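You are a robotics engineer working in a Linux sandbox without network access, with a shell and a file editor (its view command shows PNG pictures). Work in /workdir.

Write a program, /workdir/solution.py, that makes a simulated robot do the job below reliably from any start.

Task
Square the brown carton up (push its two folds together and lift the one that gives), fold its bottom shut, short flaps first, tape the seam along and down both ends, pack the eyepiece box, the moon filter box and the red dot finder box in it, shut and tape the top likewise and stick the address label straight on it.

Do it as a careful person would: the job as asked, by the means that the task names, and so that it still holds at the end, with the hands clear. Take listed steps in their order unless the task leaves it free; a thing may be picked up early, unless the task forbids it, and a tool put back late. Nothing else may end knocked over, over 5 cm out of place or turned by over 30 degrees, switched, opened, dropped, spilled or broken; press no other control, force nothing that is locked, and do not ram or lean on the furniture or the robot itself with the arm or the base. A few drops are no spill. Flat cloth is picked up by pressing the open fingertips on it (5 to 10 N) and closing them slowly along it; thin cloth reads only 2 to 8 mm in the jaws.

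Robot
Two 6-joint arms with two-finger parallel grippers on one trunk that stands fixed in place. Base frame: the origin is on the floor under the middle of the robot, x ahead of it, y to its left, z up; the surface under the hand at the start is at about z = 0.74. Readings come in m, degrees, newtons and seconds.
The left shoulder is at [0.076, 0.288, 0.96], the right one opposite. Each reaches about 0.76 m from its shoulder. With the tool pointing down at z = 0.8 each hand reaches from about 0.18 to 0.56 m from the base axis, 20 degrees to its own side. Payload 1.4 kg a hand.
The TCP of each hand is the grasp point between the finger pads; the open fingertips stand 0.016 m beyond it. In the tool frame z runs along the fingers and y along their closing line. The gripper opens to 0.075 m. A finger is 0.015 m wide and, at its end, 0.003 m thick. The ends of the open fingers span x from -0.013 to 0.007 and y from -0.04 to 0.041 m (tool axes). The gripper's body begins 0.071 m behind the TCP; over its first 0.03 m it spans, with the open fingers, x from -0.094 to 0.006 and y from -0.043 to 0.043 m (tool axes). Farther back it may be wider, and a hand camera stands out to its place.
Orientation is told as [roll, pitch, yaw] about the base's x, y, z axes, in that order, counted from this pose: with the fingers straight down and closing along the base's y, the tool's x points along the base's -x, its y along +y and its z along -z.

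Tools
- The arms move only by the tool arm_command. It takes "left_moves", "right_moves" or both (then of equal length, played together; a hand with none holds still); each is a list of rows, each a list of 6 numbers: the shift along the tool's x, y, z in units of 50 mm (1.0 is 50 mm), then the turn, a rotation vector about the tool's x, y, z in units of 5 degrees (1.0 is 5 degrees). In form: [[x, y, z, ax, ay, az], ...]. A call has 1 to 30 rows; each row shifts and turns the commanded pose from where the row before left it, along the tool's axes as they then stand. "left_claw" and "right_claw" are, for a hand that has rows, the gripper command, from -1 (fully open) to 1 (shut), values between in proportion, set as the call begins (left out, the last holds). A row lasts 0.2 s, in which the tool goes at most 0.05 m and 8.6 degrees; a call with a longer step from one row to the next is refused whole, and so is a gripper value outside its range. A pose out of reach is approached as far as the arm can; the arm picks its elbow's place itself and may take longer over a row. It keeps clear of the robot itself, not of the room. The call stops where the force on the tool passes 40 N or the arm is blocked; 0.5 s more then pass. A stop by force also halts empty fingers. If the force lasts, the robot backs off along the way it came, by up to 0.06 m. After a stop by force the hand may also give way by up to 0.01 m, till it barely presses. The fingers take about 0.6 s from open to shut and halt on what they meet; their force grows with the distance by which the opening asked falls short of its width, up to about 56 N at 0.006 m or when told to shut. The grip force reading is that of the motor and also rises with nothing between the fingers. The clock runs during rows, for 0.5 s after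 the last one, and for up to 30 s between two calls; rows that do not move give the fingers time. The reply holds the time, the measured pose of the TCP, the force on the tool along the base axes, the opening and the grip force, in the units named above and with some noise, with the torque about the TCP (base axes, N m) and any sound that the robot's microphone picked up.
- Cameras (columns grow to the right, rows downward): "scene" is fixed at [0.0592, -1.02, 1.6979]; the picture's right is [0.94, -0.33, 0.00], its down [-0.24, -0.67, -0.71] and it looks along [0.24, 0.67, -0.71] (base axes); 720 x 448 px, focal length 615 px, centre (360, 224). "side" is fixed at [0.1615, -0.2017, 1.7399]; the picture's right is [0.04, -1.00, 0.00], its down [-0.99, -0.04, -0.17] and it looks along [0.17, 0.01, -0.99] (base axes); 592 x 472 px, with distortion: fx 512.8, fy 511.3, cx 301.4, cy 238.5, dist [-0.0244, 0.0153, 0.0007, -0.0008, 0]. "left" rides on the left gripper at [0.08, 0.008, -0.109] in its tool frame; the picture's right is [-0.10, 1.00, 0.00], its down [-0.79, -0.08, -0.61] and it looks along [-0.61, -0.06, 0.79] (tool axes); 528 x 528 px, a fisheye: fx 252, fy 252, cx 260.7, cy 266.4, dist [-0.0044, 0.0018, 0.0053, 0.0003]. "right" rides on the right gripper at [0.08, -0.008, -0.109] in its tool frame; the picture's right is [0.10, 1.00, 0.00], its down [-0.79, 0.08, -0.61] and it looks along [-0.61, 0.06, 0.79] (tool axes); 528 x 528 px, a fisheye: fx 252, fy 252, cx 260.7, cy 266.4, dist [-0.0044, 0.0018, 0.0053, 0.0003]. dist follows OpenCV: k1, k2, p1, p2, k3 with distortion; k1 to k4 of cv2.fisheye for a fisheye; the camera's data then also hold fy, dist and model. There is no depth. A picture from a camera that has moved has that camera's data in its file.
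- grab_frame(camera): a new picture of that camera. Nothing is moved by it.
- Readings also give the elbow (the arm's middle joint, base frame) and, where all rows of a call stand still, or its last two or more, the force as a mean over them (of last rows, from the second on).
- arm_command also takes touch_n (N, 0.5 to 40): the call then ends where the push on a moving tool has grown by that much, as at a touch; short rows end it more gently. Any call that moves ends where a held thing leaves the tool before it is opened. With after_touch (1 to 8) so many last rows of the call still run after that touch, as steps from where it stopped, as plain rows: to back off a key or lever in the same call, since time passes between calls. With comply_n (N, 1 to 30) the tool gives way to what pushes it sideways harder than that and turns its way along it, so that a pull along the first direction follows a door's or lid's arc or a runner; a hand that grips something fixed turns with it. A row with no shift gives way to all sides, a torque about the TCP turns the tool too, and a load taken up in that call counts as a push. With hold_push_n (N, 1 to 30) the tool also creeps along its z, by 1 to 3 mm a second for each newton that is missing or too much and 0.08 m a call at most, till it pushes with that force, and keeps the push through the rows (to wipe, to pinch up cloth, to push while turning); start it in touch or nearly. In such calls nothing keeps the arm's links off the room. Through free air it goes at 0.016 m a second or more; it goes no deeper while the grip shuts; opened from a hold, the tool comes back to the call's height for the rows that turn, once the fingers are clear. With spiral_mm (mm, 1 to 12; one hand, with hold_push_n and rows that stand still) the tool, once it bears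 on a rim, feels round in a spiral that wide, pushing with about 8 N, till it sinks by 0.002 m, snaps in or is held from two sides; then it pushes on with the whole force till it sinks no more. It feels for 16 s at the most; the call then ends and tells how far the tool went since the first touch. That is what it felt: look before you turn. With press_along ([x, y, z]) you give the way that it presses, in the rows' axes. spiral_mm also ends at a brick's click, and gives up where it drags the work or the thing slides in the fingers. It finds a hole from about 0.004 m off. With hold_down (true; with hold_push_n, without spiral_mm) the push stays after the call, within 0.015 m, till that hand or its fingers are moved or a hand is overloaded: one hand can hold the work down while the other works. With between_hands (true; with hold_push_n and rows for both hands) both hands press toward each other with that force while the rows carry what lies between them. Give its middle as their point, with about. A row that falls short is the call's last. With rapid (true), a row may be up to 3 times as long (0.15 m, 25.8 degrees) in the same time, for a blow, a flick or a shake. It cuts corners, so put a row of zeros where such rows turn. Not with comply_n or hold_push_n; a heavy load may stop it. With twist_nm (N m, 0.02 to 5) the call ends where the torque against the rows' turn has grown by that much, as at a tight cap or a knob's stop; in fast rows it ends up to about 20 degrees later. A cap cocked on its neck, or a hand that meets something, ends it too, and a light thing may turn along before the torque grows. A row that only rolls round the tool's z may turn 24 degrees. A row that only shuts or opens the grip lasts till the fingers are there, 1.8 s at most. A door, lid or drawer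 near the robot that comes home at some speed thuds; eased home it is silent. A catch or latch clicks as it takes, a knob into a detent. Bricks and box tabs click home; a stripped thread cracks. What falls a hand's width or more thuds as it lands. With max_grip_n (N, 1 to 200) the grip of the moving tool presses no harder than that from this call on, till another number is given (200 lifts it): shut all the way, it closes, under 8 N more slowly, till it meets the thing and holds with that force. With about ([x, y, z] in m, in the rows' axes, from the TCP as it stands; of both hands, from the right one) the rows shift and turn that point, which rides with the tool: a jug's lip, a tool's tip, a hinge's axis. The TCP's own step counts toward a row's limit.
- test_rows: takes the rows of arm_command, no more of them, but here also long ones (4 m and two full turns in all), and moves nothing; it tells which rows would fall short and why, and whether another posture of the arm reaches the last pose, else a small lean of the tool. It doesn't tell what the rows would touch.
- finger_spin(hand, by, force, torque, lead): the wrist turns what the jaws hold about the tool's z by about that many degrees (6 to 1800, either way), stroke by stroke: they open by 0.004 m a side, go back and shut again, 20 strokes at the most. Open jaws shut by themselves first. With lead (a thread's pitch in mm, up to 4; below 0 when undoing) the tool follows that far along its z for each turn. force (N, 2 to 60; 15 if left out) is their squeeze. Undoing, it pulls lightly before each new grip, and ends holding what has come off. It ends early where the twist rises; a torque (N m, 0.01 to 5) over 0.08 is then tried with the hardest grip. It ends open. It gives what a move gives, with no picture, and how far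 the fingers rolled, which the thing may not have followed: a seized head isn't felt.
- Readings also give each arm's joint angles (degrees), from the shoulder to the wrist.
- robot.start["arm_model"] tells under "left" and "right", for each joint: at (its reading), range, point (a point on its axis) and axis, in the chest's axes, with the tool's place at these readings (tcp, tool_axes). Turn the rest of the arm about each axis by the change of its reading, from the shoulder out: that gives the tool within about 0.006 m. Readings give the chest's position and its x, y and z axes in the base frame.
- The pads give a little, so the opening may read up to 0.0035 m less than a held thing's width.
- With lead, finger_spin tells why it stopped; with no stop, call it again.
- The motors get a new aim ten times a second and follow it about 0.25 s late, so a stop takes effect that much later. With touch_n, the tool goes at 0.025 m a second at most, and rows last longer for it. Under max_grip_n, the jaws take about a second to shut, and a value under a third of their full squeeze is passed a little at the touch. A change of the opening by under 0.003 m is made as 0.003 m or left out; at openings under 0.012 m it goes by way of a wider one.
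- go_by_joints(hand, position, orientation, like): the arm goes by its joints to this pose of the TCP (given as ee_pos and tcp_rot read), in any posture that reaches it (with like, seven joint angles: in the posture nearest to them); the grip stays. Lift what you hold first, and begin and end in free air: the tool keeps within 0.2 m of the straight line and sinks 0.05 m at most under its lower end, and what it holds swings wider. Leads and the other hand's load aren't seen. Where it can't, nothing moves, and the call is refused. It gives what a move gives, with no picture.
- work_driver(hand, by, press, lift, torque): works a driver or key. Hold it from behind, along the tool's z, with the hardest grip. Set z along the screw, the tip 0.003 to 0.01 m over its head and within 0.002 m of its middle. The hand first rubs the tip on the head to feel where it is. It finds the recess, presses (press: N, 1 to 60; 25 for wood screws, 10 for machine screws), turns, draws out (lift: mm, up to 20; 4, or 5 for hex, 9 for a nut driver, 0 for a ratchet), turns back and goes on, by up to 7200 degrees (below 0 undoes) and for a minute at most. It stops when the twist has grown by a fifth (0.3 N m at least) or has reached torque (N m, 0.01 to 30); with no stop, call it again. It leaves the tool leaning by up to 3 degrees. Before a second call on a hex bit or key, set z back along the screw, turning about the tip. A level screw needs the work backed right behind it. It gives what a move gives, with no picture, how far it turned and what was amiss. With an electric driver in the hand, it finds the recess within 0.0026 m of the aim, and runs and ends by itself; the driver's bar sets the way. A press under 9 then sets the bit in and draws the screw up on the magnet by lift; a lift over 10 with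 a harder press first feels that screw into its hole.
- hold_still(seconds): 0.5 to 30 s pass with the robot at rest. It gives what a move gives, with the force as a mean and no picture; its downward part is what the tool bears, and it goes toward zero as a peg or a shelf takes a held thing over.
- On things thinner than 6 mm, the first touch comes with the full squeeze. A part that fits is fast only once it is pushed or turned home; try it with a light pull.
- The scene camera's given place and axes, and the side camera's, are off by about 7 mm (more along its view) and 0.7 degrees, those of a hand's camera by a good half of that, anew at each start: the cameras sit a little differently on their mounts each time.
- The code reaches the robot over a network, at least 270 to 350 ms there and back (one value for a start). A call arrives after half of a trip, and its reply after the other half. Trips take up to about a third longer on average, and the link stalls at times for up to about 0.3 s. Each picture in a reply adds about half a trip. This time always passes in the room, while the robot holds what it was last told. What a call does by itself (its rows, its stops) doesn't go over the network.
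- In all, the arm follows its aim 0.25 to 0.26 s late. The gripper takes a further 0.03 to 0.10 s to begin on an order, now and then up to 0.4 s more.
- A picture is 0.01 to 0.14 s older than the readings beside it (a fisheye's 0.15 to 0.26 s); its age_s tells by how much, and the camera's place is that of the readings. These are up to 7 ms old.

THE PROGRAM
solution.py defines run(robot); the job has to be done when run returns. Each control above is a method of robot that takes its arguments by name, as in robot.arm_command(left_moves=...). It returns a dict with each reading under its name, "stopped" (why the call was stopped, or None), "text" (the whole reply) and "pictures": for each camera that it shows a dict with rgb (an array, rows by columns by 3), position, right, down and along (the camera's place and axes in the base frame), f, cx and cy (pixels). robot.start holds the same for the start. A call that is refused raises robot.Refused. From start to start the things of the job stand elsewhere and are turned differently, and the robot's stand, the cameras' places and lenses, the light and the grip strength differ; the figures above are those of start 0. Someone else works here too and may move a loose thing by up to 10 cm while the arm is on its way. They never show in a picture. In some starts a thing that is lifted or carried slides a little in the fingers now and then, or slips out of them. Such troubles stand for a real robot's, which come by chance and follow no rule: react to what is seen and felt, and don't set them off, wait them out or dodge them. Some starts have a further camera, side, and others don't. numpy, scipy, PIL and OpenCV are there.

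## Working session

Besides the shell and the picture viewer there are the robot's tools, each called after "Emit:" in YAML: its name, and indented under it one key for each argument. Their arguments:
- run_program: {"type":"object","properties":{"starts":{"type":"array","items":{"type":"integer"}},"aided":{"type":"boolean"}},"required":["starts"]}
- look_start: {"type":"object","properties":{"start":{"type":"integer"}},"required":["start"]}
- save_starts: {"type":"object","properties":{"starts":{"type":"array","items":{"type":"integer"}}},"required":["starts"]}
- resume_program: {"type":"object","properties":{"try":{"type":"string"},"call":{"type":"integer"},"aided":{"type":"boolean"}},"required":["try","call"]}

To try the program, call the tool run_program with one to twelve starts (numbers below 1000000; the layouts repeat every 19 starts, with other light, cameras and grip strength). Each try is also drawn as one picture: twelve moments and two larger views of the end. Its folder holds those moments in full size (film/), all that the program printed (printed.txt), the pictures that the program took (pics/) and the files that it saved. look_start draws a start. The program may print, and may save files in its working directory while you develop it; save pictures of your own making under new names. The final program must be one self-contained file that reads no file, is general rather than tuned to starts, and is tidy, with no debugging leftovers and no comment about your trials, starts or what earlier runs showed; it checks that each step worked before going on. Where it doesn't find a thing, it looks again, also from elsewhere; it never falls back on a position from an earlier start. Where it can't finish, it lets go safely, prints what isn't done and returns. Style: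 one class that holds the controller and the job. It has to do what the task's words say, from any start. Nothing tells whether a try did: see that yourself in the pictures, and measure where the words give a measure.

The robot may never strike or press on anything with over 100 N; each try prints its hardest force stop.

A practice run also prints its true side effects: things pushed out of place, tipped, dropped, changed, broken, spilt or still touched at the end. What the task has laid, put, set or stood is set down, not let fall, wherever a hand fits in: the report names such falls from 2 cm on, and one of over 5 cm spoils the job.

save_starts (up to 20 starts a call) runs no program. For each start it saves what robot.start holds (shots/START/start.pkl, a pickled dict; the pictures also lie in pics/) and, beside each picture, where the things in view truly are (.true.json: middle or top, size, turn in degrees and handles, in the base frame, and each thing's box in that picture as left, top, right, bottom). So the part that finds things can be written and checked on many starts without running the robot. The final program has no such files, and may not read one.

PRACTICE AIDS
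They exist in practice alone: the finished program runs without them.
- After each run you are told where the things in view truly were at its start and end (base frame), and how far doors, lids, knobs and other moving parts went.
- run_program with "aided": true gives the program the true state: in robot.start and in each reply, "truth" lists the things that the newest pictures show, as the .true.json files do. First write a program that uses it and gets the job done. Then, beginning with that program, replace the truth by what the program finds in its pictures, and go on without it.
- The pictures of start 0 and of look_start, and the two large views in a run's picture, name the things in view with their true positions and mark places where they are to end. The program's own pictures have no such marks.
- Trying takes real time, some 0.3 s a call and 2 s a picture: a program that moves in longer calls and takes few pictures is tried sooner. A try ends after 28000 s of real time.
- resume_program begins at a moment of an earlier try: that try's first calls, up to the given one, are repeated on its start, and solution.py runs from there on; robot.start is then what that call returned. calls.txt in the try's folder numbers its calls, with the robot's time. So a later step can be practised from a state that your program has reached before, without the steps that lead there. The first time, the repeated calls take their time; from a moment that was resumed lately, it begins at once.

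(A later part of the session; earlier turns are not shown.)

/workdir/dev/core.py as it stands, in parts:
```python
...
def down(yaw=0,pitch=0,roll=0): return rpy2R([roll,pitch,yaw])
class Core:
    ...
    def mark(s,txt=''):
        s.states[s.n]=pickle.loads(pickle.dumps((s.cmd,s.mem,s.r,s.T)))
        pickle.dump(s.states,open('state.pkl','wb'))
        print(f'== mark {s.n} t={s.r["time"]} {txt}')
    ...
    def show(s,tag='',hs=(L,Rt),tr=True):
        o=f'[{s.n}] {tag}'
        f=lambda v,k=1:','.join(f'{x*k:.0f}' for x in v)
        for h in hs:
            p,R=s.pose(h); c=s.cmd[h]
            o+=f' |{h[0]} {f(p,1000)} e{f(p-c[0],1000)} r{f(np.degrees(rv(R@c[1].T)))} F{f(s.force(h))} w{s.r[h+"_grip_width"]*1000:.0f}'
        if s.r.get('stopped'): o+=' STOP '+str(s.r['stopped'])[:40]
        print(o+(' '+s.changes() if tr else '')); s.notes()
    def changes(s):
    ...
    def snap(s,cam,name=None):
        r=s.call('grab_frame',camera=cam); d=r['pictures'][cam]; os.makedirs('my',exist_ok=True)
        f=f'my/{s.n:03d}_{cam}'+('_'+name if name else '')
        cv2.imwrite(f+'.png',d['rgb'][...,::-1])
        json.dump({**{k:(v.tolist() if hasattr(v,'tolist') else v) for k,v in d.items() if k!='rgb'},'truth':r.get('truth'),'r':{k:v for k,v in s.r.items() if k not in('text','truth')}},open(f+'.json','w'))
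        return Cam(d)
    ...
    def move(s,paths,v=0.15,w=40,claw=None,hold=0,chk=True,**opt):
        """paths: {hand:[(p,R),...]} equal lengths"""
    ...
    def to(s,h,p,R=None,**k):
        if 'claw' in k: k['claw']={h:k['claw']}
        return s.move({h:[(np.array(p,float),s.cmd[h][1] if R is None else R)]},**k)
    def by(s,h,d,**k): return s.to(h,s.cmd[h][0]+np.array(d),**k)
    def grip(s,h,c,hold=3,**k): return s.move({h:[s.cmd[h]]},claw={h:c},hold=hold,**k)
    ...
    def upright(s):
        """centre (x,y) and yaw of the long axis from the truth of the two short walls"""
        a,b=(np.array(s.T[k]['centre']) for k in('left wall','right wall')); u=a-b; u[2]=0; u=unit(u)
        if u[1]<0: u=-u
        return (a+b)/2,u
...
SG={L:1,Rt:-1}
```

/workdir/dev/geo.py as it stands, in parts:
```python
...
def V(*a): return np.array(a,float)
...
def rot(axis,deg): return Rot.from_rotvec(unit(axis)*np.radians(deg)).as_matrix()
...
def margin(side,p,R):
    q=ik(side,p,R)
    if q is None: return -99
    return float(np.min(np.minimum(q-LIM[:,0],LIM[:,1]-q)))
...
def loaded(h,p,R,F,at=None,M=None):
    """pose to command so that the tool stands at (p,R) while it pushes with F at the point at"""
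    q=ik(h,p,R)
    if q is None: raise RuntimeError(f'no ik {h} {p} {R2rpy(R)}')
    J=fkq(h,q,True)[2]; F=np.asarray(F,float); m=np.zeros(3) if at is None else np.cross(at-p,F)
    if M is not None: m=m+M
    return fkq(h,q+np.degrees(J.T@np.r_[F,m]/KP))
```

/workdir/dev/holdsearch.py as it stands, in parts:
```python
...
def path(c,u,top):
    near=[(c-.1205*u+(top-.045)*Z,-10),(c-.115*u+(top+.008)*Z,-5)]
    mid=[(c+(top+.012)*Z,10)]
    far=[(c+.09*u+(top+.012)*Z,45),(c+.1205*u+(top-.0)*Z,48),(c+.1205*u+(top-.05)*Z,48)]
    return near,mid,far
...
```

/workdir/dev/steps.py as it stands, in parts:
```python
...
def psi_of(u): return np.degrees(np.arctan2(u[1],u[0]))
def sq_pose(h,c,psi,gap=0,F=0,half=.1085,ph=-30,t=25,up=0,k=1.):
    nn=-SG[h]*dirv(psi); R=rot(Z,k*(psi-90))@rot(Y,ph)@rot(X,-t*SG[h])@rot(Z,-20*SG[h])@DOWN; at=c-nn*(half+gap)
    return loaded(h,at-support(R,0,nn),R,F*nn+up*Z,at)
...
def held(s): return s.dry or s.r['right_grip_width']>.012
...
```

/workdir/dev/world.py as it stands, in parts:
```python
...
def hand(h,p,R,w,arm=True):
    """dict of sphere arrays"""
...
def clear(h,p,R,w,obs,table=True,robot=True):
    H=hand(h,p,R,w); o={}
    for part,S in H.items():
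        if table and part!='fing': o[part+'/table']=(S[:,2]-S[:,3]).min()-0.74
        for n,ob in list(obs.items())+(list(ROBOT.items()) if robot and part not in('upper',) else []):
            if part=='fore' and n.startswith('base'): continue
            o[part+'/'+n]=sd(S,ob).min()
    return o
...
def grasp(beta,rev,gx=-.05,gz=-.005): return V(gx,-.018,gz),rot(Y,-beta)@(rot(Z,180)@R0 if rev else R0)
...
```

Emit:
resume_program:
  try: "044_start4"
  call: 203
  aided: true

```text
start 4: the program ran to its end; ended at 448 s after 19 calls; force stops 0; side effects: parcel gun is still touched; picture: runs/045_start4/film.png
truly, at the start (base frame, m): brown carton middle [0.44, -0.12, 0.742], turned -90.0 degrees; eyepiece box middle [0.439, 0.325, 0.771], turned -99.0 degrees; brown carton inside top [0.395, -0.12, 0.818], turned -90.0 degrees; moon filter box middle [0.428, 0.256, 0.761], turned -99.0 degrees; red dot finder box middle [0.417, 0.187, 0.769], turned -99.0 degrees; address label middle [0.564, 0.16, 0.815], turned -90.0 degrees; brown carton left bottom flap middle [0.355, -0.09, 0.748], turned to 0.0 degrees (shut 90.0, open 0.0); brown carton front bottom flap middle [0.351, -0.12, 0.742], turned to 0.0 degrees (shut 90.0, open 0.0); goods board middle [0.428, 0.256, 0.744], turned -99.0 degrees; brown carton left wall middle [0.44, -0.09, 0.748], turned to 2.0 degrees (shut 90.0, open 0.0); brown carton back bottom flap middle [0.351, -0.27, 0.751], turned to 0.0 degrees (shut 90.0, open 0.0); brown carton right bottom flap middle [0.355, -0.3, 0.744], turned to -0.0 degrees (shut 90.0, open 0.0); brown carton back wall middle [0.44, -0.27, 0.751], turned to 178.0 degrees (shut 90.0, open 0.0); brown carton left top flap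 middle [0.525, -0.09, 0.748], turned to 0.0 degrees (shut 90.0, open 0.0); brown carton front top flap middle [0.529, -0.12, 0.742], turned to 0.0 degrees (shut 90.0, open 0.0); brown carton right wall middle [0.44, -0.3, 0.744], turned to 2.0 degrees (shut 90.0, open 0.0)
truly, at the end (base frame, m): brown carton middle [0.352, -0.195, 0.866], turned -45.0 degrees; eyepiece box middle [0.439, 0.325, 0.771], turned -99.0 degrees; brown carton inside top [0.407, -0.141, 0.911], turned -45.0 degrees; moon filter box middle [0.428, 0.256, 0.761], turned -99.0 degrees; red dot finder box middle [0.417, 0.187, 0.769], turned -99.0 degrees; address label middle [0.564, 0.16, 0.815], turned -90.0 degrees; red tape gun middle [0.432, -0.166, 1.151], turned -71.0 degrees; brown carton left wall middle [0.332, -0.065, 0.866], turned to 89.6 degrees (shut 90.0, open 0.0); brown carton left bottom flap middle [0.359, -0.092, 0.913], turned to 89.8 degrees (shut 90.0, open 0.0); brown carton left top flap middle [0.332, -0.065, 0.782], turned to 1.0 degrees (shut 90.0, open 0.0); brown carton back bottom flap middle [0.435, -0.114, 0.918], turned to 88.9 degrees (shut 90.0, open 0.0); brown carton front bottom flap middle [0.379, -0.168, 0.917], turned to 90.1 degrees (shut 90.0, open 0.0); brown carton back wall middle [0.462, -0.087, 0.866], turned to 90.4 degrees (shut 90.0, open 0.0); brown carton right bottom flap middle [0.455, -0.19, 0.913], turned to 89.8 degrees (shut 90.0, open 0.0); brown carton back top flap middle [0.462, -0.087, 0.778], turned to 0.6 degrees (shut 90.0, open 0.0); brown carton front top flap middle [0.353, -0.194, 0.778], turned to 0.9 degrees (shut 90.0, open 0.0)
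truly, parts that move: brown carton left bottom flap turns from 90 (shut) to 0 (open) degrees: 0 at the start, 0 to 90 on the way, 89.8 at the end; brown carton front bottom flap turns from 90 (shut) to 0 (open) degrees: 0 at the start, 0 to 90.3 on the way, 90.1 at the end; brown carton left wall turns from 90 (shut) to 0 (open) degrees: 2 at the start, 2 to 89.6 on the way, 89.6 at the end; brown carton back bottom flap turns from 90 (shut) to 0 (open) degrees: 0 at the start, 0 to 88.9 on the way, 88.9 at the end; brown carton right bottom flap turns from 90 (shut) to 0 (open) degrees: -0 at the start, -0 to 90 on the way, 89.8 at the end; brown carton back wall turns from 90 (shut) to 0 (open) degrees: 178 at the start, 90.4 to 178 on the way, 90.4 at the end; brown carton left top flap turns from 90 (shut) to 0 (open) degrees: 0 at the start, 0 to 1.1 on the way, 1 at the end; brown carton front top flap turns from 90 (shut) to 0 (open) degrees: 0 at the start, 0 to 1.4 on the way, 0.9 at the end
[204] top roller [89.  0.  8.] tau 42 |r 262,17,1085 e4,-4,-2 r-2,-1,-0 F0,-1,-2 w22 G=286,-23,1065,-49,89
     > heard: rip
[205] top roller [96.  0.  8.] tau 43 |r 257,23,1084 e5,-5,-3 r-2,-1,-0 F0,-2,-1 w22 G=281,-18,1065,-49,89
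[206] top roller [115.  -7. -12.] tau 40 |r 247,31,1069 e1,-2,-18 r-2,2,-0 F0,-1,-4 w22 G=270,-8,1047,-51,87
[207] edge roller [118.   2. -13.] tau 40 |r 247,36,1068 e1,0,-16 r-2,3,0 F1,0,-3 w22 G=271,-3,1046,-49,88
[208] wall roller [110.   0. -13.] tau 42 |r 250,33,1065 e-10,19,-12 r4,5,4 F-2,3,-3 w22 G=271,-5,1044,-49,88
[209] wall roller [106.  -1. -25.] tau 42 |r 250,29,1054 e-13,22,-4 r6,5,5 F-4,3,-4 w22 C=352,-194,866,-46,90 G=273,-9,1033,-49,89
     > heard: rip
[210] wall roller [107.  -1. -38.] tau 42 |r 250,29,1040 e-13,22,-2 r6,5,5 F-4,3,-2 w22 G=273,-8,1019,-49,89
[211] wall roller [107.  -1. -54.] tau 42 |r 250,30,1024 e-13,22,-2 r6,5,5 F-4,4,-3 w22 G=273,-9,1004,-49,89
     > heard: rip
[212] wall roller [107.  -1. -64.] tau 42 |r 250,29,1014 e-13,22,-2 r6,5,5 F-4,4,-3 w22 G=273,-9,994,-49,89
== mark 213 t=430.4 
[214] cut roller [108.  -3. -61.] tau 33 |r 267,11,1034 e-16,19,-28 r1,6,6 F-3,2,-6 w22 G=287,-23,1005,-50,87
     > heard: snap
[215] cut roller [112.   3. -53.] tau 22 |r 289,-8,1055 e-18,21,-28 r1,7,6 F-5,4,-3 w22 G=306,-38,1019,-49,88
[216]  roller [135.  -1. -49.] tau 29 |r 257,23,1051 e-1,-4,-28 r-4,4,0 F0,-1,-4 w22 G=278,-13,1019,-51,88
[217]  roller [136.   4.  39.] tau 20 |r 280,5,1149 e3,1,-36 r-6,4,0 F-0,0,-6 w22 G=294,-24,1111,-51,88
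[218]  roller [-8.  4. 81.] tau 1 |r 424,-147,1198 e5,-2,-36 r-2,7,-1 F-1,0,-5 w22 G=432,-166,1150,-72,88
== mark 222 t=447.2
```

```bash
cd /workdir; python3 -c "
import cv2,numpy as np
a=cv2.imread('runs/045_start4/my/222_left.png')[70:310,130:370]; a=np.clip(a*1.6,0,255).astype('uint8')
b=cv2.imread('runs/045_start4/my/220_scene.png')[110:310,270:470]
cv2.imwrite('v/m.png',np.hstack([cv2.resize(x,(500,500),interpolation=cv2.INTER_CUBIC) for x in (a,b)]))"
```

```text
(no output)
```

View /workdir/v/m.png

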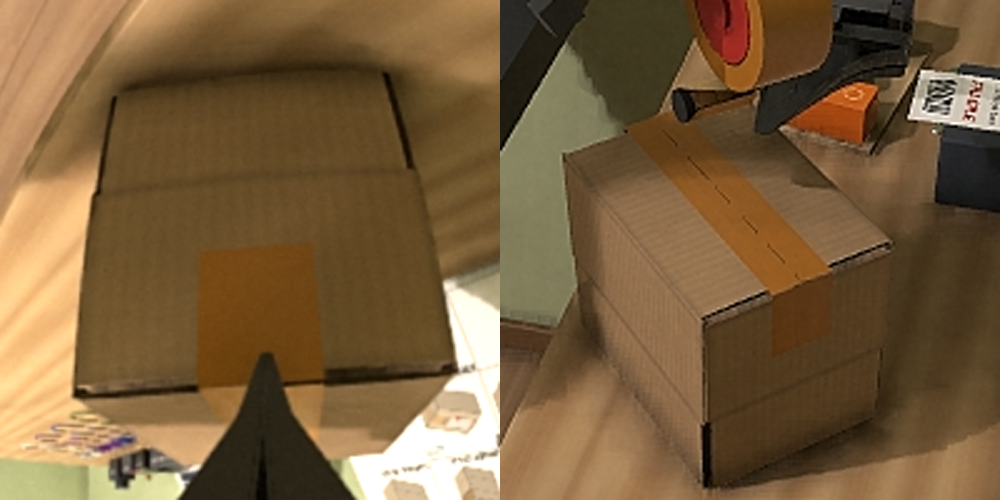

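```bash
cd /workdir
cat runs/032_start4/solution.py; echo -----; cat runs/033_start4/solution.py; echo -----; cat runs/034_start4/solution.py; cut -c1-170 runs/034_start4/printed.txt
```

```text
import sys; sys.path.insert(0,'/workdir/dev')
from core import *
def run(robot):
    s=Core(robot); s.changes()
    c,u=s.upright(); n=np.cross(u,Z); f=V(*s.T['back wall']['centre'][:2],0); c=f-.0767*n
    def short(h,c,u,far,lat,lean,first=False):
        n=np.cross(u,Z); o=other(h); sg=SG[h]
        Ro=side(o,u,50); Rh=side(h,u,50,0,lean); pin=c+far*.0767*n-sg*.035*u+.972*Z; hinge=c+sg*.105*u+.913*Z
        def geo(th,off=0):
            t=np.radians(th); d=Z*np.cos(t)-sg*u*np.sin(t); nn=-sg*u*np.cos(t)-Z*np.sin(t)
            return hinge+.062*d-(.0035+off)*nn+far*lat*n*np.interp(th,[40,110],[1,.4]),nn
        def at(th,F=0,off=0,b=0):
            q,nn=geo(th,off); p,R=loaded(h,q-support(Rh,0,nn),Rh,F*nn,q); return p+b,R
        if not first:
            s.move({o:[(pin+.05*Z,Ro)],h:[(at(0,0,.025)[0]+.04*Z,Rh)]},claw={o:-.3,h:1})
            s.move({o:[(pin,Ro)],h:[at(0,0,.025)]},v=.06); s.servo({o:(pin,Ro)}); s.show('at')
            s.grip(o,1,hold=5,max_grip_n=25); s.show('pinch'); s.mark()
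        b=np.zeros(3)
        for th in(8,16,24,34,46,60,74,88,100,110,118):
            s.move({h:[at(th,min(7,th*.45),0,b)]},v=.05,hold=1); q,nn=geo(th); p,R=s.pose(h); m=p+support(R,0,nn); b=np.clip(b+.7*(q-m),-.03,.03)
            l=m-hinge; s.show(f'th{th}: {np.degrees(np.arctan2(-sg*l@u,l[2])):.0f} r{np.hypot(l@u,l[2])*1000:.0f} d{76-far*l@n*1000:.0f}',(h,))
            if not s.dry and abs(s.T['left wall']['now']-90)>20: return False
        s.snap(h); s.snap('scene')
        s.move({h:[at(t) for t in(90,70,50)]},v=.08,hold=1); s.show('back')
        s.to(h,at(30,0,.02)[0]+.04*Z); s.grip(o,-.3); s.by(o,.06*Z); s.show('free'); s.snap(h); s.mark(); return True
    if not short(L,c,u,1,.061,22,True): return
    if not s.dry: c,u=s.upright(); c[2]=0
    short(Rt,c,u,-1,.02,0)
-----
import sys; sys.path.insert(0,'/workdir/dev')
from core import *
def run(robot):
    s=Core(robot); s.changes()
    c,u=s.upright(); c[2]=0; n=np.cross(u,Z)
    R={h:side(h,u,35) for h in SG}
    def at(h,th,r=.055,F=0):
        sg=SG[h]; t=np.radians(th); d=Z*np.cos(t)-sg*u*np.sin(t); nn=-sg*u*np.cos(t)-Z*np.sin(t)
        q=c+sg*.105*u+.913*Z+r*d-.0035*nn; return loaded(h,q-support(R[h],0,nn),R[h],F*nn,q)
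    def both(*a,**k): s.move({h:[at(h,*x) for x in a] for h in SG},**k)
    s.move({h:[(s.cmd[h][0]+V(0,0,1.03-s.cmd[h][0][2]),s.cmd[h][1]),(at(h,60)[0]+.05*Z,R[h])] for h in SG},claw={L:1,Rt:1})
    both((60,),(90,.055,2),(110,.055,3),v=.06,hold=2); s.show('110')
    both((90,),(55,),v=.06,hold=2); s.show('rel')
    both((90,.055,2),(110,.055,3),(120,.055,3),v=.06,hold=2); s.show('120'); s.call('hold_still',seconds=20); s.show('held')
    both((90,),(55,),v=.06,hold=2); s.show('rel')
    both((90,.055,2),(110,.055,3),(125,.055,3),(135,.055,4),v=.06,hold=2); s.show('135')
    both((145,.055,4),v=.06,hold=2); s.show('145'); s.snap('scene')
    both((120,),(90,),(55,),v=.06,hold=2); s.show('rel'); s.call('hold_still',seconds=10); s.show('wait'); s.mark()
-----
import sys; sys.path.insert(0,'/workdir/dev')
from steps import *
def run(robot):
    s=Core(robot); s.changes()
    c,u=s.upright(); c[2]=0; n=np.cross(u,Z)
    R={L:side(L,u,52,0,18),Rt:side(Rt,u,58,0,-8)}
    def geo(h,th,off=0):
        e=-SG[h]*n; t=np.radians(th); d=Z*np.cos(t)-e*np.sin(t); nn=-e*np.cos(t)-Z*np.sin(t)
        return c+.075*e+.917*Z+.060*d-(.0035+off)*nn+SG[h]*.006*u,nn
    def at(h,th,F=0,off=0,b=0):
        q,nn=geo(h,th,off); p,R_=loaded(h,q-support(R[h],0,nn),R[h],F*nn,q); return p+b,R_
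    s.move({h:[(s.cmd[h][0]+V(0,0,1.03-s.cmd[h][0][2]),side(h,u,50)),(at(h,0,0,.02)[0]+.04*Z,R[h])] for h in SG})
    s.move({h:[at(h,0,0,.02)] for h in SG},v=.06); s.show('at'); s.mark()
    b={h:np.zeros(3) for h in SG}
    for th in(6,14,24,34,46,58,70,82,90):
        s.move({h:[at(h,th,np.interp(th,[0,20,55,80],[0,8,9,5]),0,b[h])] for h in SG},v=.05,hold=1); o=''
        for h in SG:
            q,nn=geo(h,th); p,R_=s.pose(h); m=p+support(R_,0,nn); b[h]=np.clip(b[h]+.6*(q-m),-.025,.025)
        s.show(f'th{th}')
    s.snap('scene'); s.snap(L)
    s.move({h:[at(h,t) for t in(70,50,30)] for h in SG},v=.08,hold=1); s.show('back')
    s.move({h:[(at(h,30)[0]+.05*Z+.06*SG[h]*u,side(h,u,50))] for h in SG}); s.snap(L); s.snap('scene'); s.mark()
[143] at |l 281,-87,996 e-2,-0,6 r-1,-1,-0 F0,0,1 w0 |r 491,-137,983 e2,-1,-7 r-1,1,-0 F4,-1,0 w0 
== mark 143 t=298.2 
[144] th6 |l 308,-87,990 e-14,0,-5 r1,2,-1 F-2,-0,2 w0 |r 460,-134,984 e10,-4,-5 r-0,-2,-0 F4,-1,1 w0 C=309,-100,866,-97,90 bB=6 fB=4 lB=84 W=89
[145] th14 |l 318,-87,989 e-30,-3,-6 r0,5,-3 F-6,3,1 w0 |r 452,-135,984 e26,-7,-4 r-0,-6,-1 F6,-2,0 w0 C=310,-99,866,-101,90 bB=10 fB=11 W=91
[146] th24 |l 328,-89,986 e-36,-10,2 r-1,5,-5 F-8,2,2 w0 |r 447,-136,982 e41,-9,1 r0,-11,-1 F7,-2,1 w0 bB=15 fB=23
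[147] th34 |l 334,-90,983 e-34,-13,15 r-3,4,-5 F-8,5,6 w0 |r 440,-135,980 e44,-9,6 r1,-12,-1 F8,-2,3 w0 bB=24 fB=27
[148] th46 |l 351,-91,968 e-19,-17,22 r-4,1,-4 F-4,1,5 w0 |r 424,-130,972 e38,-4,10 r1,-11,-1 F6,-3,5 w0 C=306,-98,866,-101,90 bB=40 fB=57 lB=87 rB=88 fT=3 bT=-1
[149] th58 |l 357,-90,958 e-6,-17,28 r-5,-2,-2 F-2,1,5 w0 |r 415,-129,966 e31,-0,15 r2,-9,-0 F4,-2,6 w0 C=303,-97,866,-101,90 bB=51 fB=69 fT=5
[150] th70 |l 360,-96,954 e1,-15,27 r-5,-3,-1 F-3,1,3 w0 |r 416,-127,962 e23,1,18 r3,-7,-0 F4,-2,6 w0 bB=55 fB=75
[151] th82 |l 361,-100,950 e0,-15,28 r-4,-3,-1 F-2,0,4 w0 |r 417,-125,956 e24,2,23 r3,-6,-0 F4,-2,6 w0 bB=60 fB=78 lB=89
[152] th90 |l 370,-99,940 e7,-16,32 r-5,-4,-1 F-0,0,4 w0 |r 406,-123,940 e20,7,22 r4,-6,0 F2,-1,6 w0 bB=83 fB=89 rB=90
[155] back |l 336,-94,982 e3,-3,-3 r-0,-0,-1 F1,-1,0 w0 |r 436,-130,985 e-3,1,1 r-0,0,-0 F-3,0,-1 w0 C=307,-98,866,-100,90 fB=48 bB=44 lB=87 rB=87 fT=2
== mark 158 t=317.2 
```

```bash
cd /workdir; cp runs/034_start4/solution.py solution.py; sed -i "s/s.snap('scene'); s.snap(L)$/pass/; s/s.snap(L); s.snap('scene'); s.mark()/s.mark()/" solution.py; python3 dev/dry.py 32 130
```

```text
resume 032_start4 130
dry ok, t= 260.4
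```

Emit:
resume_program:
  try: "032_start4"
  call: 130
  aided: true

```text
start 4: the program ran to its end; ended at 262 s after 13 calls; force stops 0; side effects: none; picture: runs/046_start4/film.png
truly, at the start (base frame, m): brown carton middle [0.44, -0.12, 0.742], turned -90.0 degrees; eyepiece box middle [0.439, 0.325, 0.771], turned -99.0 degrees; brown carton inside top [0.395, -0.12, 0.818], turned -90.0 degrees; moon filter box middle [0.428, 0.256, 0.761], turned -99.0 degrees; red dot finder box middle [0.417, 0.187, 0.769], turned -99.0 degrees; address label middle [0.564, 0.16, 0.815], turned -90.0 degrees; brown carton left bottom flap middle [0.355, -0.09, 0.748], turned to 0.0 degrees (shut 90.0, open 0.0); brown carton front bottom flap middle [0.351, -0.12, 0.742], turned to 0.0 degrees (shut 90.0, open 0.0); goods board middle [0.428, 0.256, 0.744], turned -99.0 degrees; brown carton left wall middle [0.44, -0.09, 0.748], turned to 2.0 degrees (shut 90.0, open 0.0); brown carton back bottom flap middle [0.351, -0.27, 0.751], turned to 0.0 degrees (shut 90.0, open 0.0); brown carton right bottom flap middle [0.355, -0.3, 0.744], turned to -0.0 degrees (shut 90.0, open 0.0); brown carton back wall middle [0.44, -0.27, 0.751], turned to 178.0 degrees (shut 90.0, open 0.0); brown carton left top flap middle [0.525, -0.09, 0.748], turned to 0.0 degrees (shut 90.0, open 0.0); brown carton front top flap middle [0.529, -0.12, 0.742], turned to 0.0 degrees (shut 90.0, open 0.0); brown carton right wall middle [0.44, -0.3, 0.744], turned to 2.0 degrees (shut 90.0, open 0.0)
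truly, at the end (base frame, m): brown carton middle [0.309, -0.056, 0.866], turned -126.0 degrees; eyepiece box middle [0.439, 0.325, 0.771], turned -99.0 degrees; brown carton inside top [0.371, -0.101, 0.911], turned -126.0 degrees; moon filter box middle [0.428, 0.256, 0.761], turned -99.0 degrees; red dot finder box middle [0.417, 0.187, 0.769], turned -99.0 degrees; address label middle [0.564, 0.16, 0.815], turned -90.0 degrees; brown carton back bottom flap middle [0.429, -0.151, 0.955], turned to 1.4 degrees (shut 90.0, open 0.0); brown carton front bottom flap middle [0.31, -0.056, 0.955], turned to 1.4 degrees (shut 90.0, open 0.0); brown carton left bottom flap middle [0.411, -0.045, 0.929], turned to 65.9 degrees (shut 90.0, open 0.0); brown carton right bottom flap middle [0.328, -0.162, 0.929], turned to 66.1 degrees (shut 90.0, open 0.0); brown carton back wall middle [0.429, -0.151, 0.866], turned to 92.3 degrees (shut 90.0, open 0.0); brown carton left wall middle [0.432, -0.017, 0.866], turned to 87.7 degrees (shut 90.0, open 0.0); brown carton right wall middle [0.306, -0.19, 0.866], turned to 87.7 degrees (shut 90.0, open 0.0); brown carton back top flap middle [0.427, -0.149, 0.778], turned to 4.3 degrees (shut 90.0, open 0.0); brown carton front top flap middle [0.308, -0.055, 0.778], turned to -2.0 degrees (shut 90.0, open 0.0); brown carton left top flap middle [0.432, -0.018, 0.782], turned to 1.2 degrees (shut 90.0, open 0.0)
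truly, parts that move: brown carton left bottom flap turns from 90 (shut) to 0 (open) degrees: 0 at the start, 0 to 117 on the way, 65.9 at the end; brown carton front bottom flap turns from 90 (shut) to 0 (open) degrees: 0 at the start, -5.7 to 6.6 on the way, 1.4 at the end; brown carton left wall turns from 90 (shut) to 0 (open) degrees: 2 at the start, 2 to 135 on the way, 87.7 at the end; brown carton back bottom flap turns from 90 (shut) to 0 (open) degrees: 0 at the start, -2.3 to 6.7 on the way, 1.4 at the end; brown carton right bottom flap turns from 90 (shut) to 0 (open) degrees: -0 at the start, -0 to 120.8 on the way, 66.1 at the end; brown carton back wall turns from 90 (shut) to 0 (open) degrees: 178 at the start, 45 to 178 on the way, 92.3 at the end; brown carton left top flap turns from 90 (shut) to 0 (open) degrees: 0 at the start, 0 to 1.4 on the way, 1.2 at the end; brown carton front top flap turns from 90 (shut) to 0 (open) degrees: 0 at the start, -17.1 to 2.9 on the way, -2 at the end
[132] at |l 285,-97,1005 e3,-8,14 r-3,-1,-0 F1,-1,2 w48 |r 491,-140,989 e3,-3,-1 r-1,-0,0 F1,-1,0 w0 bT=0
== mark 132 t=243.6 
[133] th6 |l 316,-90,995 e-6,-0,-0 r-0,0,-0 F-2,1,0 w48 |r 455,-137,983 e5,-4,-6 r-0,-1,-0 F2,-0,1 w0 C=297,-97,866,-98,90 bB=1
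[134] th14 |l 323,-89,994 e-19,-3,2 r-1,2,-2 F-4,1,2 w49 |r 445,-134,983 e15,-5,-5 r-0,-3,-0 F6,-1,1 w0 C=297,-95,866,-100,90 bB=6 fB=6 W=90
[135] th24 |l 324,-91,987 e-31,-10,10 r-2,4,-5 F-7,2,4 w49 |r 445,-135,982 e31,-5,0 r1,-9,-0 F7,-1,3 w0 
[136] th34 |l 324,-94,975 e-36,-15,15 r-4,5,-6 F-7,2,6 w49 |r 445,-136,982 e40,-5,8 r2,-11,-0 F8,-2,6 w0 
[137] th46 |l 324,-95,962 e-43,-21,19 r-5,6,-6 F-8,2,7 w49 |r 445,-136,982 e54,-4,21 r3,-15,-0 F8,-2,7 w0 
[138] th58 |l 328,-96,960 e-50,-25,28 r-5,6,-6 F-12,2,10 w49 |r 448,-136,982 e70,-4,38 r3,-21,-0 F11,-4,11 w0 C=299,-96,866,-100,90
[139] th70 |l 330,-97,959 e-55,-20,31 r-4,7,-6 F-13,2,11 w48 |r 450,-136,981 e84,-7,53 r3,-24,-1 F10,-5,14 w0 C=301,-96,866,-100,90 fT=-2 bT=3
   !! 139 arms 7
[140] th82 |l 339,-100,959 e-46,-17,39 r-5,6,-5 F-10,3,13 w49 |r 460,-136,980 e90,-12,74 r2,-27,-2 F7,-10,18 w0 C=310,-97,866,-100,90 fT=-8 bT=9
   !! 140 arms 4
[141] th90 |l 349,-103,958 e-32,-23,58 r-7,3,-5 F-7,4,19 w50 |r 473,-137,978 e102,-16,87 r2,-31,-3 F7,-11,20 w0 C=321,-100,863,-100,90 fT=-17 bT=18
   !! 141 arms 5
[142] back |l 321,-92,969 e-12,1,-15 r2,3,-1 F-0,-0,-1 w48 |r 446,-136,984 e7,-3,-0 r-1,-2,-0 F-1,-0,0 w0 C=302,-87,867,-105,89 fB=3 fT=-2 bT=4
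== mark 143 t=262.3
```

```bash
cd /workdir
cat > solution.py <<'EOF'
import sys; sys.path.insert(0,'/workdir/dev')
from steps import *
import world
def run(robot):
    s=Core(robot); s.changes()
    s.to(L,V(.30,.10,1.02),down(-30,-15))
    c,G=V(.48,-.462,.769),rot(Z,55); g=grasp(10,1); p,R=c+G@g[0],G@g[1]; W=V(0,0,4.5)
    P=lambda z:loaded(Rt,p+z*Z,R,W,at=c+G@V(.03,0,0))
    if held(s):
        s.move({Rt:[P(.15)]}); s.move({Rt:[P(.03)]},v=.1); s.move({Rt:[P(0),(p,R)]},v=.04,hold=1); s.show('down',(Rt,)); s.grip(Rt,-.35); s.by(Rt,.12*Z); s.show('free',(Rt,))
    s.to(Rt,V(.40,-.35,.98),down(0,-20),claw=1); s.mark()
    c,u=s.upright(); psi=psi_of(u); n=np.cross(u,Z); print(c,psi)
    def both(seq,**k): s.move({h:[sq_pose(h,*a,k=.45,t=35,ph=-30,up=.45 if len(a)>3 else 0) for a in seq] for h in (L,Rt)},**k)
    c=V(*c[:2],.794)+.018*n
    both([(c+.17*Z,psi,.04)],claw={L:1,Rt:1}); both([(c,psi,.03)]); both([(c,psi,0,5)],v=.05); s.show('sq'); s.mark()
    for z in (.81,.83,.85,.87,.89,.915):
        c[2]=z; both([(c,psi,0,5)],v=.05,hold=1); s.show(f'z{z}')
        if z in(.85,.89): s.snap('scene')
    s.snap('scene'); s.mark()
    c[2]=.895; both([(c,psi,0,5)],v=.05,hold=1); s.show('low'); c[2]=.868; both([(c,psi,0,4)],v=.04,hold=1); s.show('down'); both([(c,psi,.03)],v=.06); both([(c+.10*Z,psi,.05)]); s.show('free'); s.snap('scene'); s.mark()
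EOF
python3 dev/dry.py 45 222
```

```text
resume 045_start4 222
dry ok, t= 489.8
   !! 230 left cam/plate:-24 cam/table:62
   !! 231 left cam/plate:-18 cam/table:63
```

```bash
cd /workdir; sed -i 's/k=.45,t=35,ph=-30,/k=.7 if h==Rt else .6,t=35,ph=-32 if h==Rt else -5,/' solution.py; python3 dev/dry.py 45 222
```

```text
resume 045_start4 222
RuntimeError: unreachable right row 8/9 [ 0.52  -0.254  0.966] [ 21.657 -41.631  53.248] q=[ -5.685  50.606  39.994  89.194  44.002 -67.163]
 [' "/workdir/solution.py", line 15, in run', '"/workdir/solution.py", line 13, in both', '"/workdir/dev/core.py", line 84, in move']
```

```bash
cd /workdir; cat >> dev/steps.py <<'EOF'
import itertools
def choose(h,fn,obs={},**grid):
    best=None
    for vals in itertools.product(*grid.values()):
        k=dict(zip(grid,vals))
        try: P=fn(**k)
        except RuntimeError: continue
        m=min(margin(h,*x) for x in P)
        if m<3 or (best and m<best[0]): continue
        cl=min(v-(.015 if n.endswith('plate') else 0) for x in P for n,v in clear(h,*x,0,obs).items())
        sc=min(m,cl*1500)
        if not best or sc>best[0]: best=(sc,k,m,cl)
    print('# choose',h,best); return best[1]
EOF
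python3 - <<'EOF'
s=open('/workdir/solution.py').read()
s=s.replace("""    def both(seq,**k): s.move({h:[sq_pose(h,*a,k=.7 if h==Rt else .6,t=35,ph=-32 if h==Rt else -5,up""","""    K={h:choose(h,lambda **k:[sq_pose(h,V(*c[:2],z),psi,g,F,t=35,**k) for z,g,F in((.96,.04,0),(.794,.03,0),(.794,0,5),(.915,0,5))],k=(.5,.7,1),ph=(10,0,-10,-20,-30,-40,-50)) for h in SG}
    def both(seq,**k): s.move({h:[sq_pose(h,*a,t=35,**K[h],up""")
open('/workdir/solution.py','w').write(s)
EOF
python3 dev/dry.py 45 222
```

```text
resume 045_start4 222
dry ok, t= 490.0
# choose left (np.float64(38.58973050377832), {'k': 0.5, 'ph': 10}, 51.77453036241525, np.float64(0.02572648700251888))
# choose right (28.81359038936173, {'k': 0.5, 'ph': -40}, 28.81359038936173, np.float64(0.03940794622036703))
```

Emit:
resume_program:
  try: "045_start4"
  call: 222
  aided: true

```text
start 4: the program ran to its end; ended at 492 s after 24 calls; force stops 0; side effects: none; picture: runs/047_start4/film.png
truly, at the start (base frame, m): brown carton middle [0.44, -0.12, 0.742], turned -90.0 degrees; eyepiece box middle [0.439, 0.325, 0.771], turned -99.0 degrees; brown carton inside top [0.395, -0.12, 0.818], turned -90.0 degrees; moon filter box middle [0.428, 0.256, 0.761], turned -99.0 degrees; red dot finder box middle [0.417, 0.187, 0.769], turned -99.0 degrees; address label middle [0.564, 0.16, 0.815], turned -90.0 degrees; brown carton left bottom flap middle [0.355, -0.09, 0.748], turned to 0.0 degrees (shut 90.0, open 0.0); brown carton front bottom flap middle [0.351, -0.12, 0.742], turned to 0.0 degrees (shut 90.0, open 0.0); goods board middle [0.428, 0.256, 0.744], turned -99.0 degrees; brown carton left wall middle [0.44, -0.09, 0.748], turned to 2.0 degrees (shut 90.0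, open 0.0); brown carton back bottom flap middle [0.351, -0.27, 0.751], turned to 0.0 degrees (shut 90.0, open 0.0); brown carton right bottom flap middle [0.355, -0.3, 0.744], turned to -0.0 degrees (shut 90.0, open 0.0); brown carton back wall middle [0.44, -0.27, 0.751], turned to 178.0 degrees (shut 90.0, open 0.0); brown carton left top flap middle [0.525, -0.09, 0.748], turned to 0.0 degrees (shut 90.0, open 0.0); brown carton front top flap middle [0.529, -0.12, 0.742], turned to 0.0 degrees (shut 90.0, open 0.0); brown carton right wall middle [0.44, -0.3, 0.744], turned to 2.0 degrees (shut 90.0, open 0.0)
truly, at the end (base frame, m): brown carton middle [0.346, -0.193, 0.866], turned -50.0 degrees; eyepiece box middle [0.439, 0.325, 0.771], turned -99.0 degrees; brown carton inside top [0.405, -0.143, 0.911], turned -50.0 degrees; moon filter box middle [0.428, 0.256, 0.761], turned -99.0 degrees; red dot finder box middle [0.417, 0.187, 0.769], turned -99.0 degrees; address label middle [0.564, 0.16, 0.815], turned -90.0 degrees; brown carton right bottom flap middle [0.45, -0.197, 0.913], turned to 89.8 degrees (shut 90.0, open 0.0); brown carton right wall middle [0.474, -0.226, 0.866], turned to 89.5 degrees (shut 90.0, open 0.0); brown carton left bottom flap middle [0.361, -0.091, 0.913], turned to 89.8 degrees (shut 90.0, open 0.0); brown carton left wall middle [0.337, -0.062, 0.866], turned to 89.5 degrees (shut 90.0, open 0.0); brown carton back bottom flap middle [0.436, -0.12, 0.918], turned to 88.8 degrees (shut 90.0, open 0.0); brown carton front bottom flap middle [0.375, -0.168, 0.917], turned to 90.1 degrees (shut 90.0, open 0.0); brown carton right top flap middle [0.473, -0.225, 0.782], turned to 1.4 degrees (shut 90.0, open 0.0); brown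 carton back wall middle [0.465, -0.095, 0.866], turned to 90.5 degrees (shut 90.0, open 0.0); brown carton left top flap middle [0.338, -0.062, 0.782], turned to 1.0 degrees (shut 90.0, open 0.0); brown carton back top flap middle [0.464, -0.096, 0.778], turned to 1.3 degrees (shut 90.0, open 0.0)
truly, parts that move: brown carton left bottom flap turns from 90 (shut) to 0 (open) degrees: 0 at the start, 0 to 89.9 on the way, 89.8 at the end; brown carton front bottom flap turns from 90 (shut) to 0 (open) degrees: 0 at the start, 0 to 90.2 on the way, 90.1 at the end; brown carton left wall turns from 90 (shut) to 0 (open) degrees: 2 at the start, 2 to 89.6 on the way, 89.5 at the end; brown carton back bottom flap turns from 90 (shut) to 0 (open) degrees: 0 at the start, 0 to 88.9 on the way, 88.8 at the end; brown carton right bottom flap turns from 90 (shut) to 0 (open) degrees: -0 at the start, -0 to 89.9 on the way, 89.8 at the end; brown carton back wall turns from 90 (shut) to 0 (open) degrees: 178 at the start, 90.4 to 178 on the way, 90.5 at the end; brown carton left top flap turns from 90 (shut) to 0 (open) degrees: 0 at the start, 0 to 1.1 on the way, 1 at the end; brown carton front top flap turns from 90 (shut) to 0 (open) degrees: 0 at the start, 0 to 0.9 on the way, 0.9 at the end
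[226] down |r 473,-514,777 e7,-0,13 r1,-3,0 F-0,0,2 w22 G=481,-456,778,58,5 yello=613,-598,743,0,0 rT=0
[228] free |r 461,-510,875 e-5,3,-9 r1,1,-0 F1,-1,-0 w51 G=480,-457,769,56,0
== mark 229 t=466.7 
[ 0.407 -0.141  0.866] 134.620563298581
# choose left (np.float64(38.58973050377832), {'k': 0.5, 'ph': 10}, 51.77453036241525, np.float64(0.02572648700251888))
# choose right (28.81359038936173, {'k': 0.5, 'ph': -40}, 28.81359038936173, np.float64(0.03940794622036703))
[232] sq |l 341,-30,810 e-16,30,-16 r6,6,2 F-7,12,5 w0 |r 485,-230,798 e21,-28,2 r-2,-2,-5 F6,-10,1 w0 C=346,-182,881,-53,96
== mark 232 t=473.7 
[233] z0.81 |l 342,-30,812 e-14,29,-31 r6,6,3 F-3,9,-2 w0 |r 477,-229,807 e13,-27,-5 r-2,-0,-4 F4,-9,-0 w0 C=342,-179,888,-54,97
[234] z0.83 |l 342,-29,828 e-14,30,-34 r6,6,3 F-3,10,-2 w0 |r 478,-229,826 e12,-27,-7 r-2,-0,-4 F3,-9,-2 w0 C=342,-179,905,-54,97 rT=2
[235] z0.85 |l 341,-28,848 e-14,30,-34 r6,6,3 F-2,8,-2 w0 |r 477,-228,845 e11,-26,-9 r-2,-0,-4 F2,-9,-1 w0 C=342,-178,925,-54,97
[237] z0.87 |l 341,-28,867 e-13,30,-33 r6,7,3 F-4,9,-2 w0 |r 478,-228,864 e12,-26,-10 r-2,-0,-4 F2,-9,-2 w0 C=343,-179,943,-54,97
[238] z0.89 |l 341,-27,887 e-12,30,-33 r6,7,3 F-3,10,-2 w0 |r 479,-228,884 e12,-26,-11 r-2,-1,-4 F2,-9,-1 w0 C=343,-178,962,-54,96
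[240] z0.915 |l 342,-27,912 e-10,29,-31 r7,6,3 F-3,10,-2 w0 |r 480,-228,910 e12,-26,-10 r-2,-1,-4 F2,-9,-1 w0 C=344,-178,988,-54,96
== mark 241 t=484.1 
[242] low |l 344,-28,907 e-9,29,-17 r6,6,3 F-2,9,-1 w0 |r 483,-229,904 e16,-26,4 r-2,-2,-4 F4,-10,2 w0 C=345,-178,980,-54,95
[243] down |l 345,-30,879 e-4,25,-16 r5,4,4 F-1,8,-1 w0 |r 486,-229,879 e15,-23,7 r-1,-2,-4 F2,-8,1 w0 C=347,-180,951,-54,93
[245] free |l 294,-5,970 e0,-0,-9 r1,0,0 F0,0,-1 w0 |r 524,-256,970 e-2,2,-2 r0,1,-0 F-2,1,-1 w0 C=346,-193,866,-50,90
== mark 246 t=491.4
```

```bash
cd /workdir
python3 - <<'EOF'
import json,glob
T={}
for f in glob.glob('runs/04[45]*/my/*.json')+glob.glob('shots/4/pics/*.true.json'):
    d=json.load(open(f))
    for t in d.get('truth') or d.get('things') or []: T[t['name']]=t
for k,t in T.items(): print(k,t.get('size'),[x for x in t if x not in('name','size','centre','yaw','tilt','now','box')])
print(T['brown carton front bottom flap'])
d=json.load(open('runs/045_start4/my/222_left.json')); print({k:v for k,v in d.items() if k not in('truth','r')})
EOF
ls runs/0[1-4]*/my/*.png | grep -v scene | wc -l; ls runs | grep -v start4
```

```text
brown carton [0.21, 0.101, 0.004] ['foot_top_z']
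eyepiece box [0.044, 0.075, 0.044] ['foot_top_z']
brown carton inside [0.198, 0.138] ['top']
moon filter box [0.045, 0.05, 0.025] ['foot_top_z']
red dot finder box [0.04, 0.1, 0.04] ['foot_top_z']
address label [0.076, 0.114, 0.0] ['foot_top_z']
brown carton back bottom flap None ['handles', 'moves', 'axis', 'pivot', 'shut_open']
brown carton back wall None ['moves', 'axis', 'pivot', 'shut_open']
red tape gun [0.307, 0.125, 0.058] ['foot_top_z', 'handles']
brown carton left bottom flap None ['handles', 'moves', 'axis', 'pivot', 'shut_open']
brown carton front bottom flap None ['handles', 'moves', 'axis', 'pivot', 'shut_open']
brown carton right bottom flap None ['handles', 'moves', 'axis', 'pivot', 'shut_open']
brown carton left wall None ['moves', 'axis', 'pivot', 'shut_open']
brown carton right wall None ['moves', 'axis', 'pivot', 'shut_open']
brown carton back top flap None ['handles', 'moves', 'axis', 'pivot', 'shut_open']
brown carton left top flap None ['handles', 'moves', 'axis', 'pivot', 'shut_open']
brown carton front top flap None ['handles', 'moves', 'axis', 'pivot', 'shut_open']
goods board [0.19, 0.12, 0.009] ['foot_top_z']
{'name': 'brown carton front bottom flap', 'centre': [0.351, -0.12, 0.742], 'handles': [[0.321, -0.086, 0.742]], 'moves': 'turns', 'axis': [0.0, 1.0, 0.0], 'pivot': [0.389, -0.12, 0.742], 'now': 0.0, 'shut_open': [90.0, 0.0], 'box': [17, 170, 118, 235]}
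{'position': [0.2059, 0.0787, 0.981], 'right': [0.7675, 0.639, 0.0494], 'down': [0.1098, -0.2069, 0.9722], 'along': [0.6315, -0.7408, -0.2289], 'f': 252.0, 'cx': 260.7, 'cy': 266.4, 'fy': 252.0, 'dist': [-0.0044, 0.0018, 0.0053, 0.0003], 'model': 'fisheye', 'age_s': 0.166}
50
004_start5
005_start5
006_start2
007_start2
008_start2
009_start2
010_start18
011_start18
```

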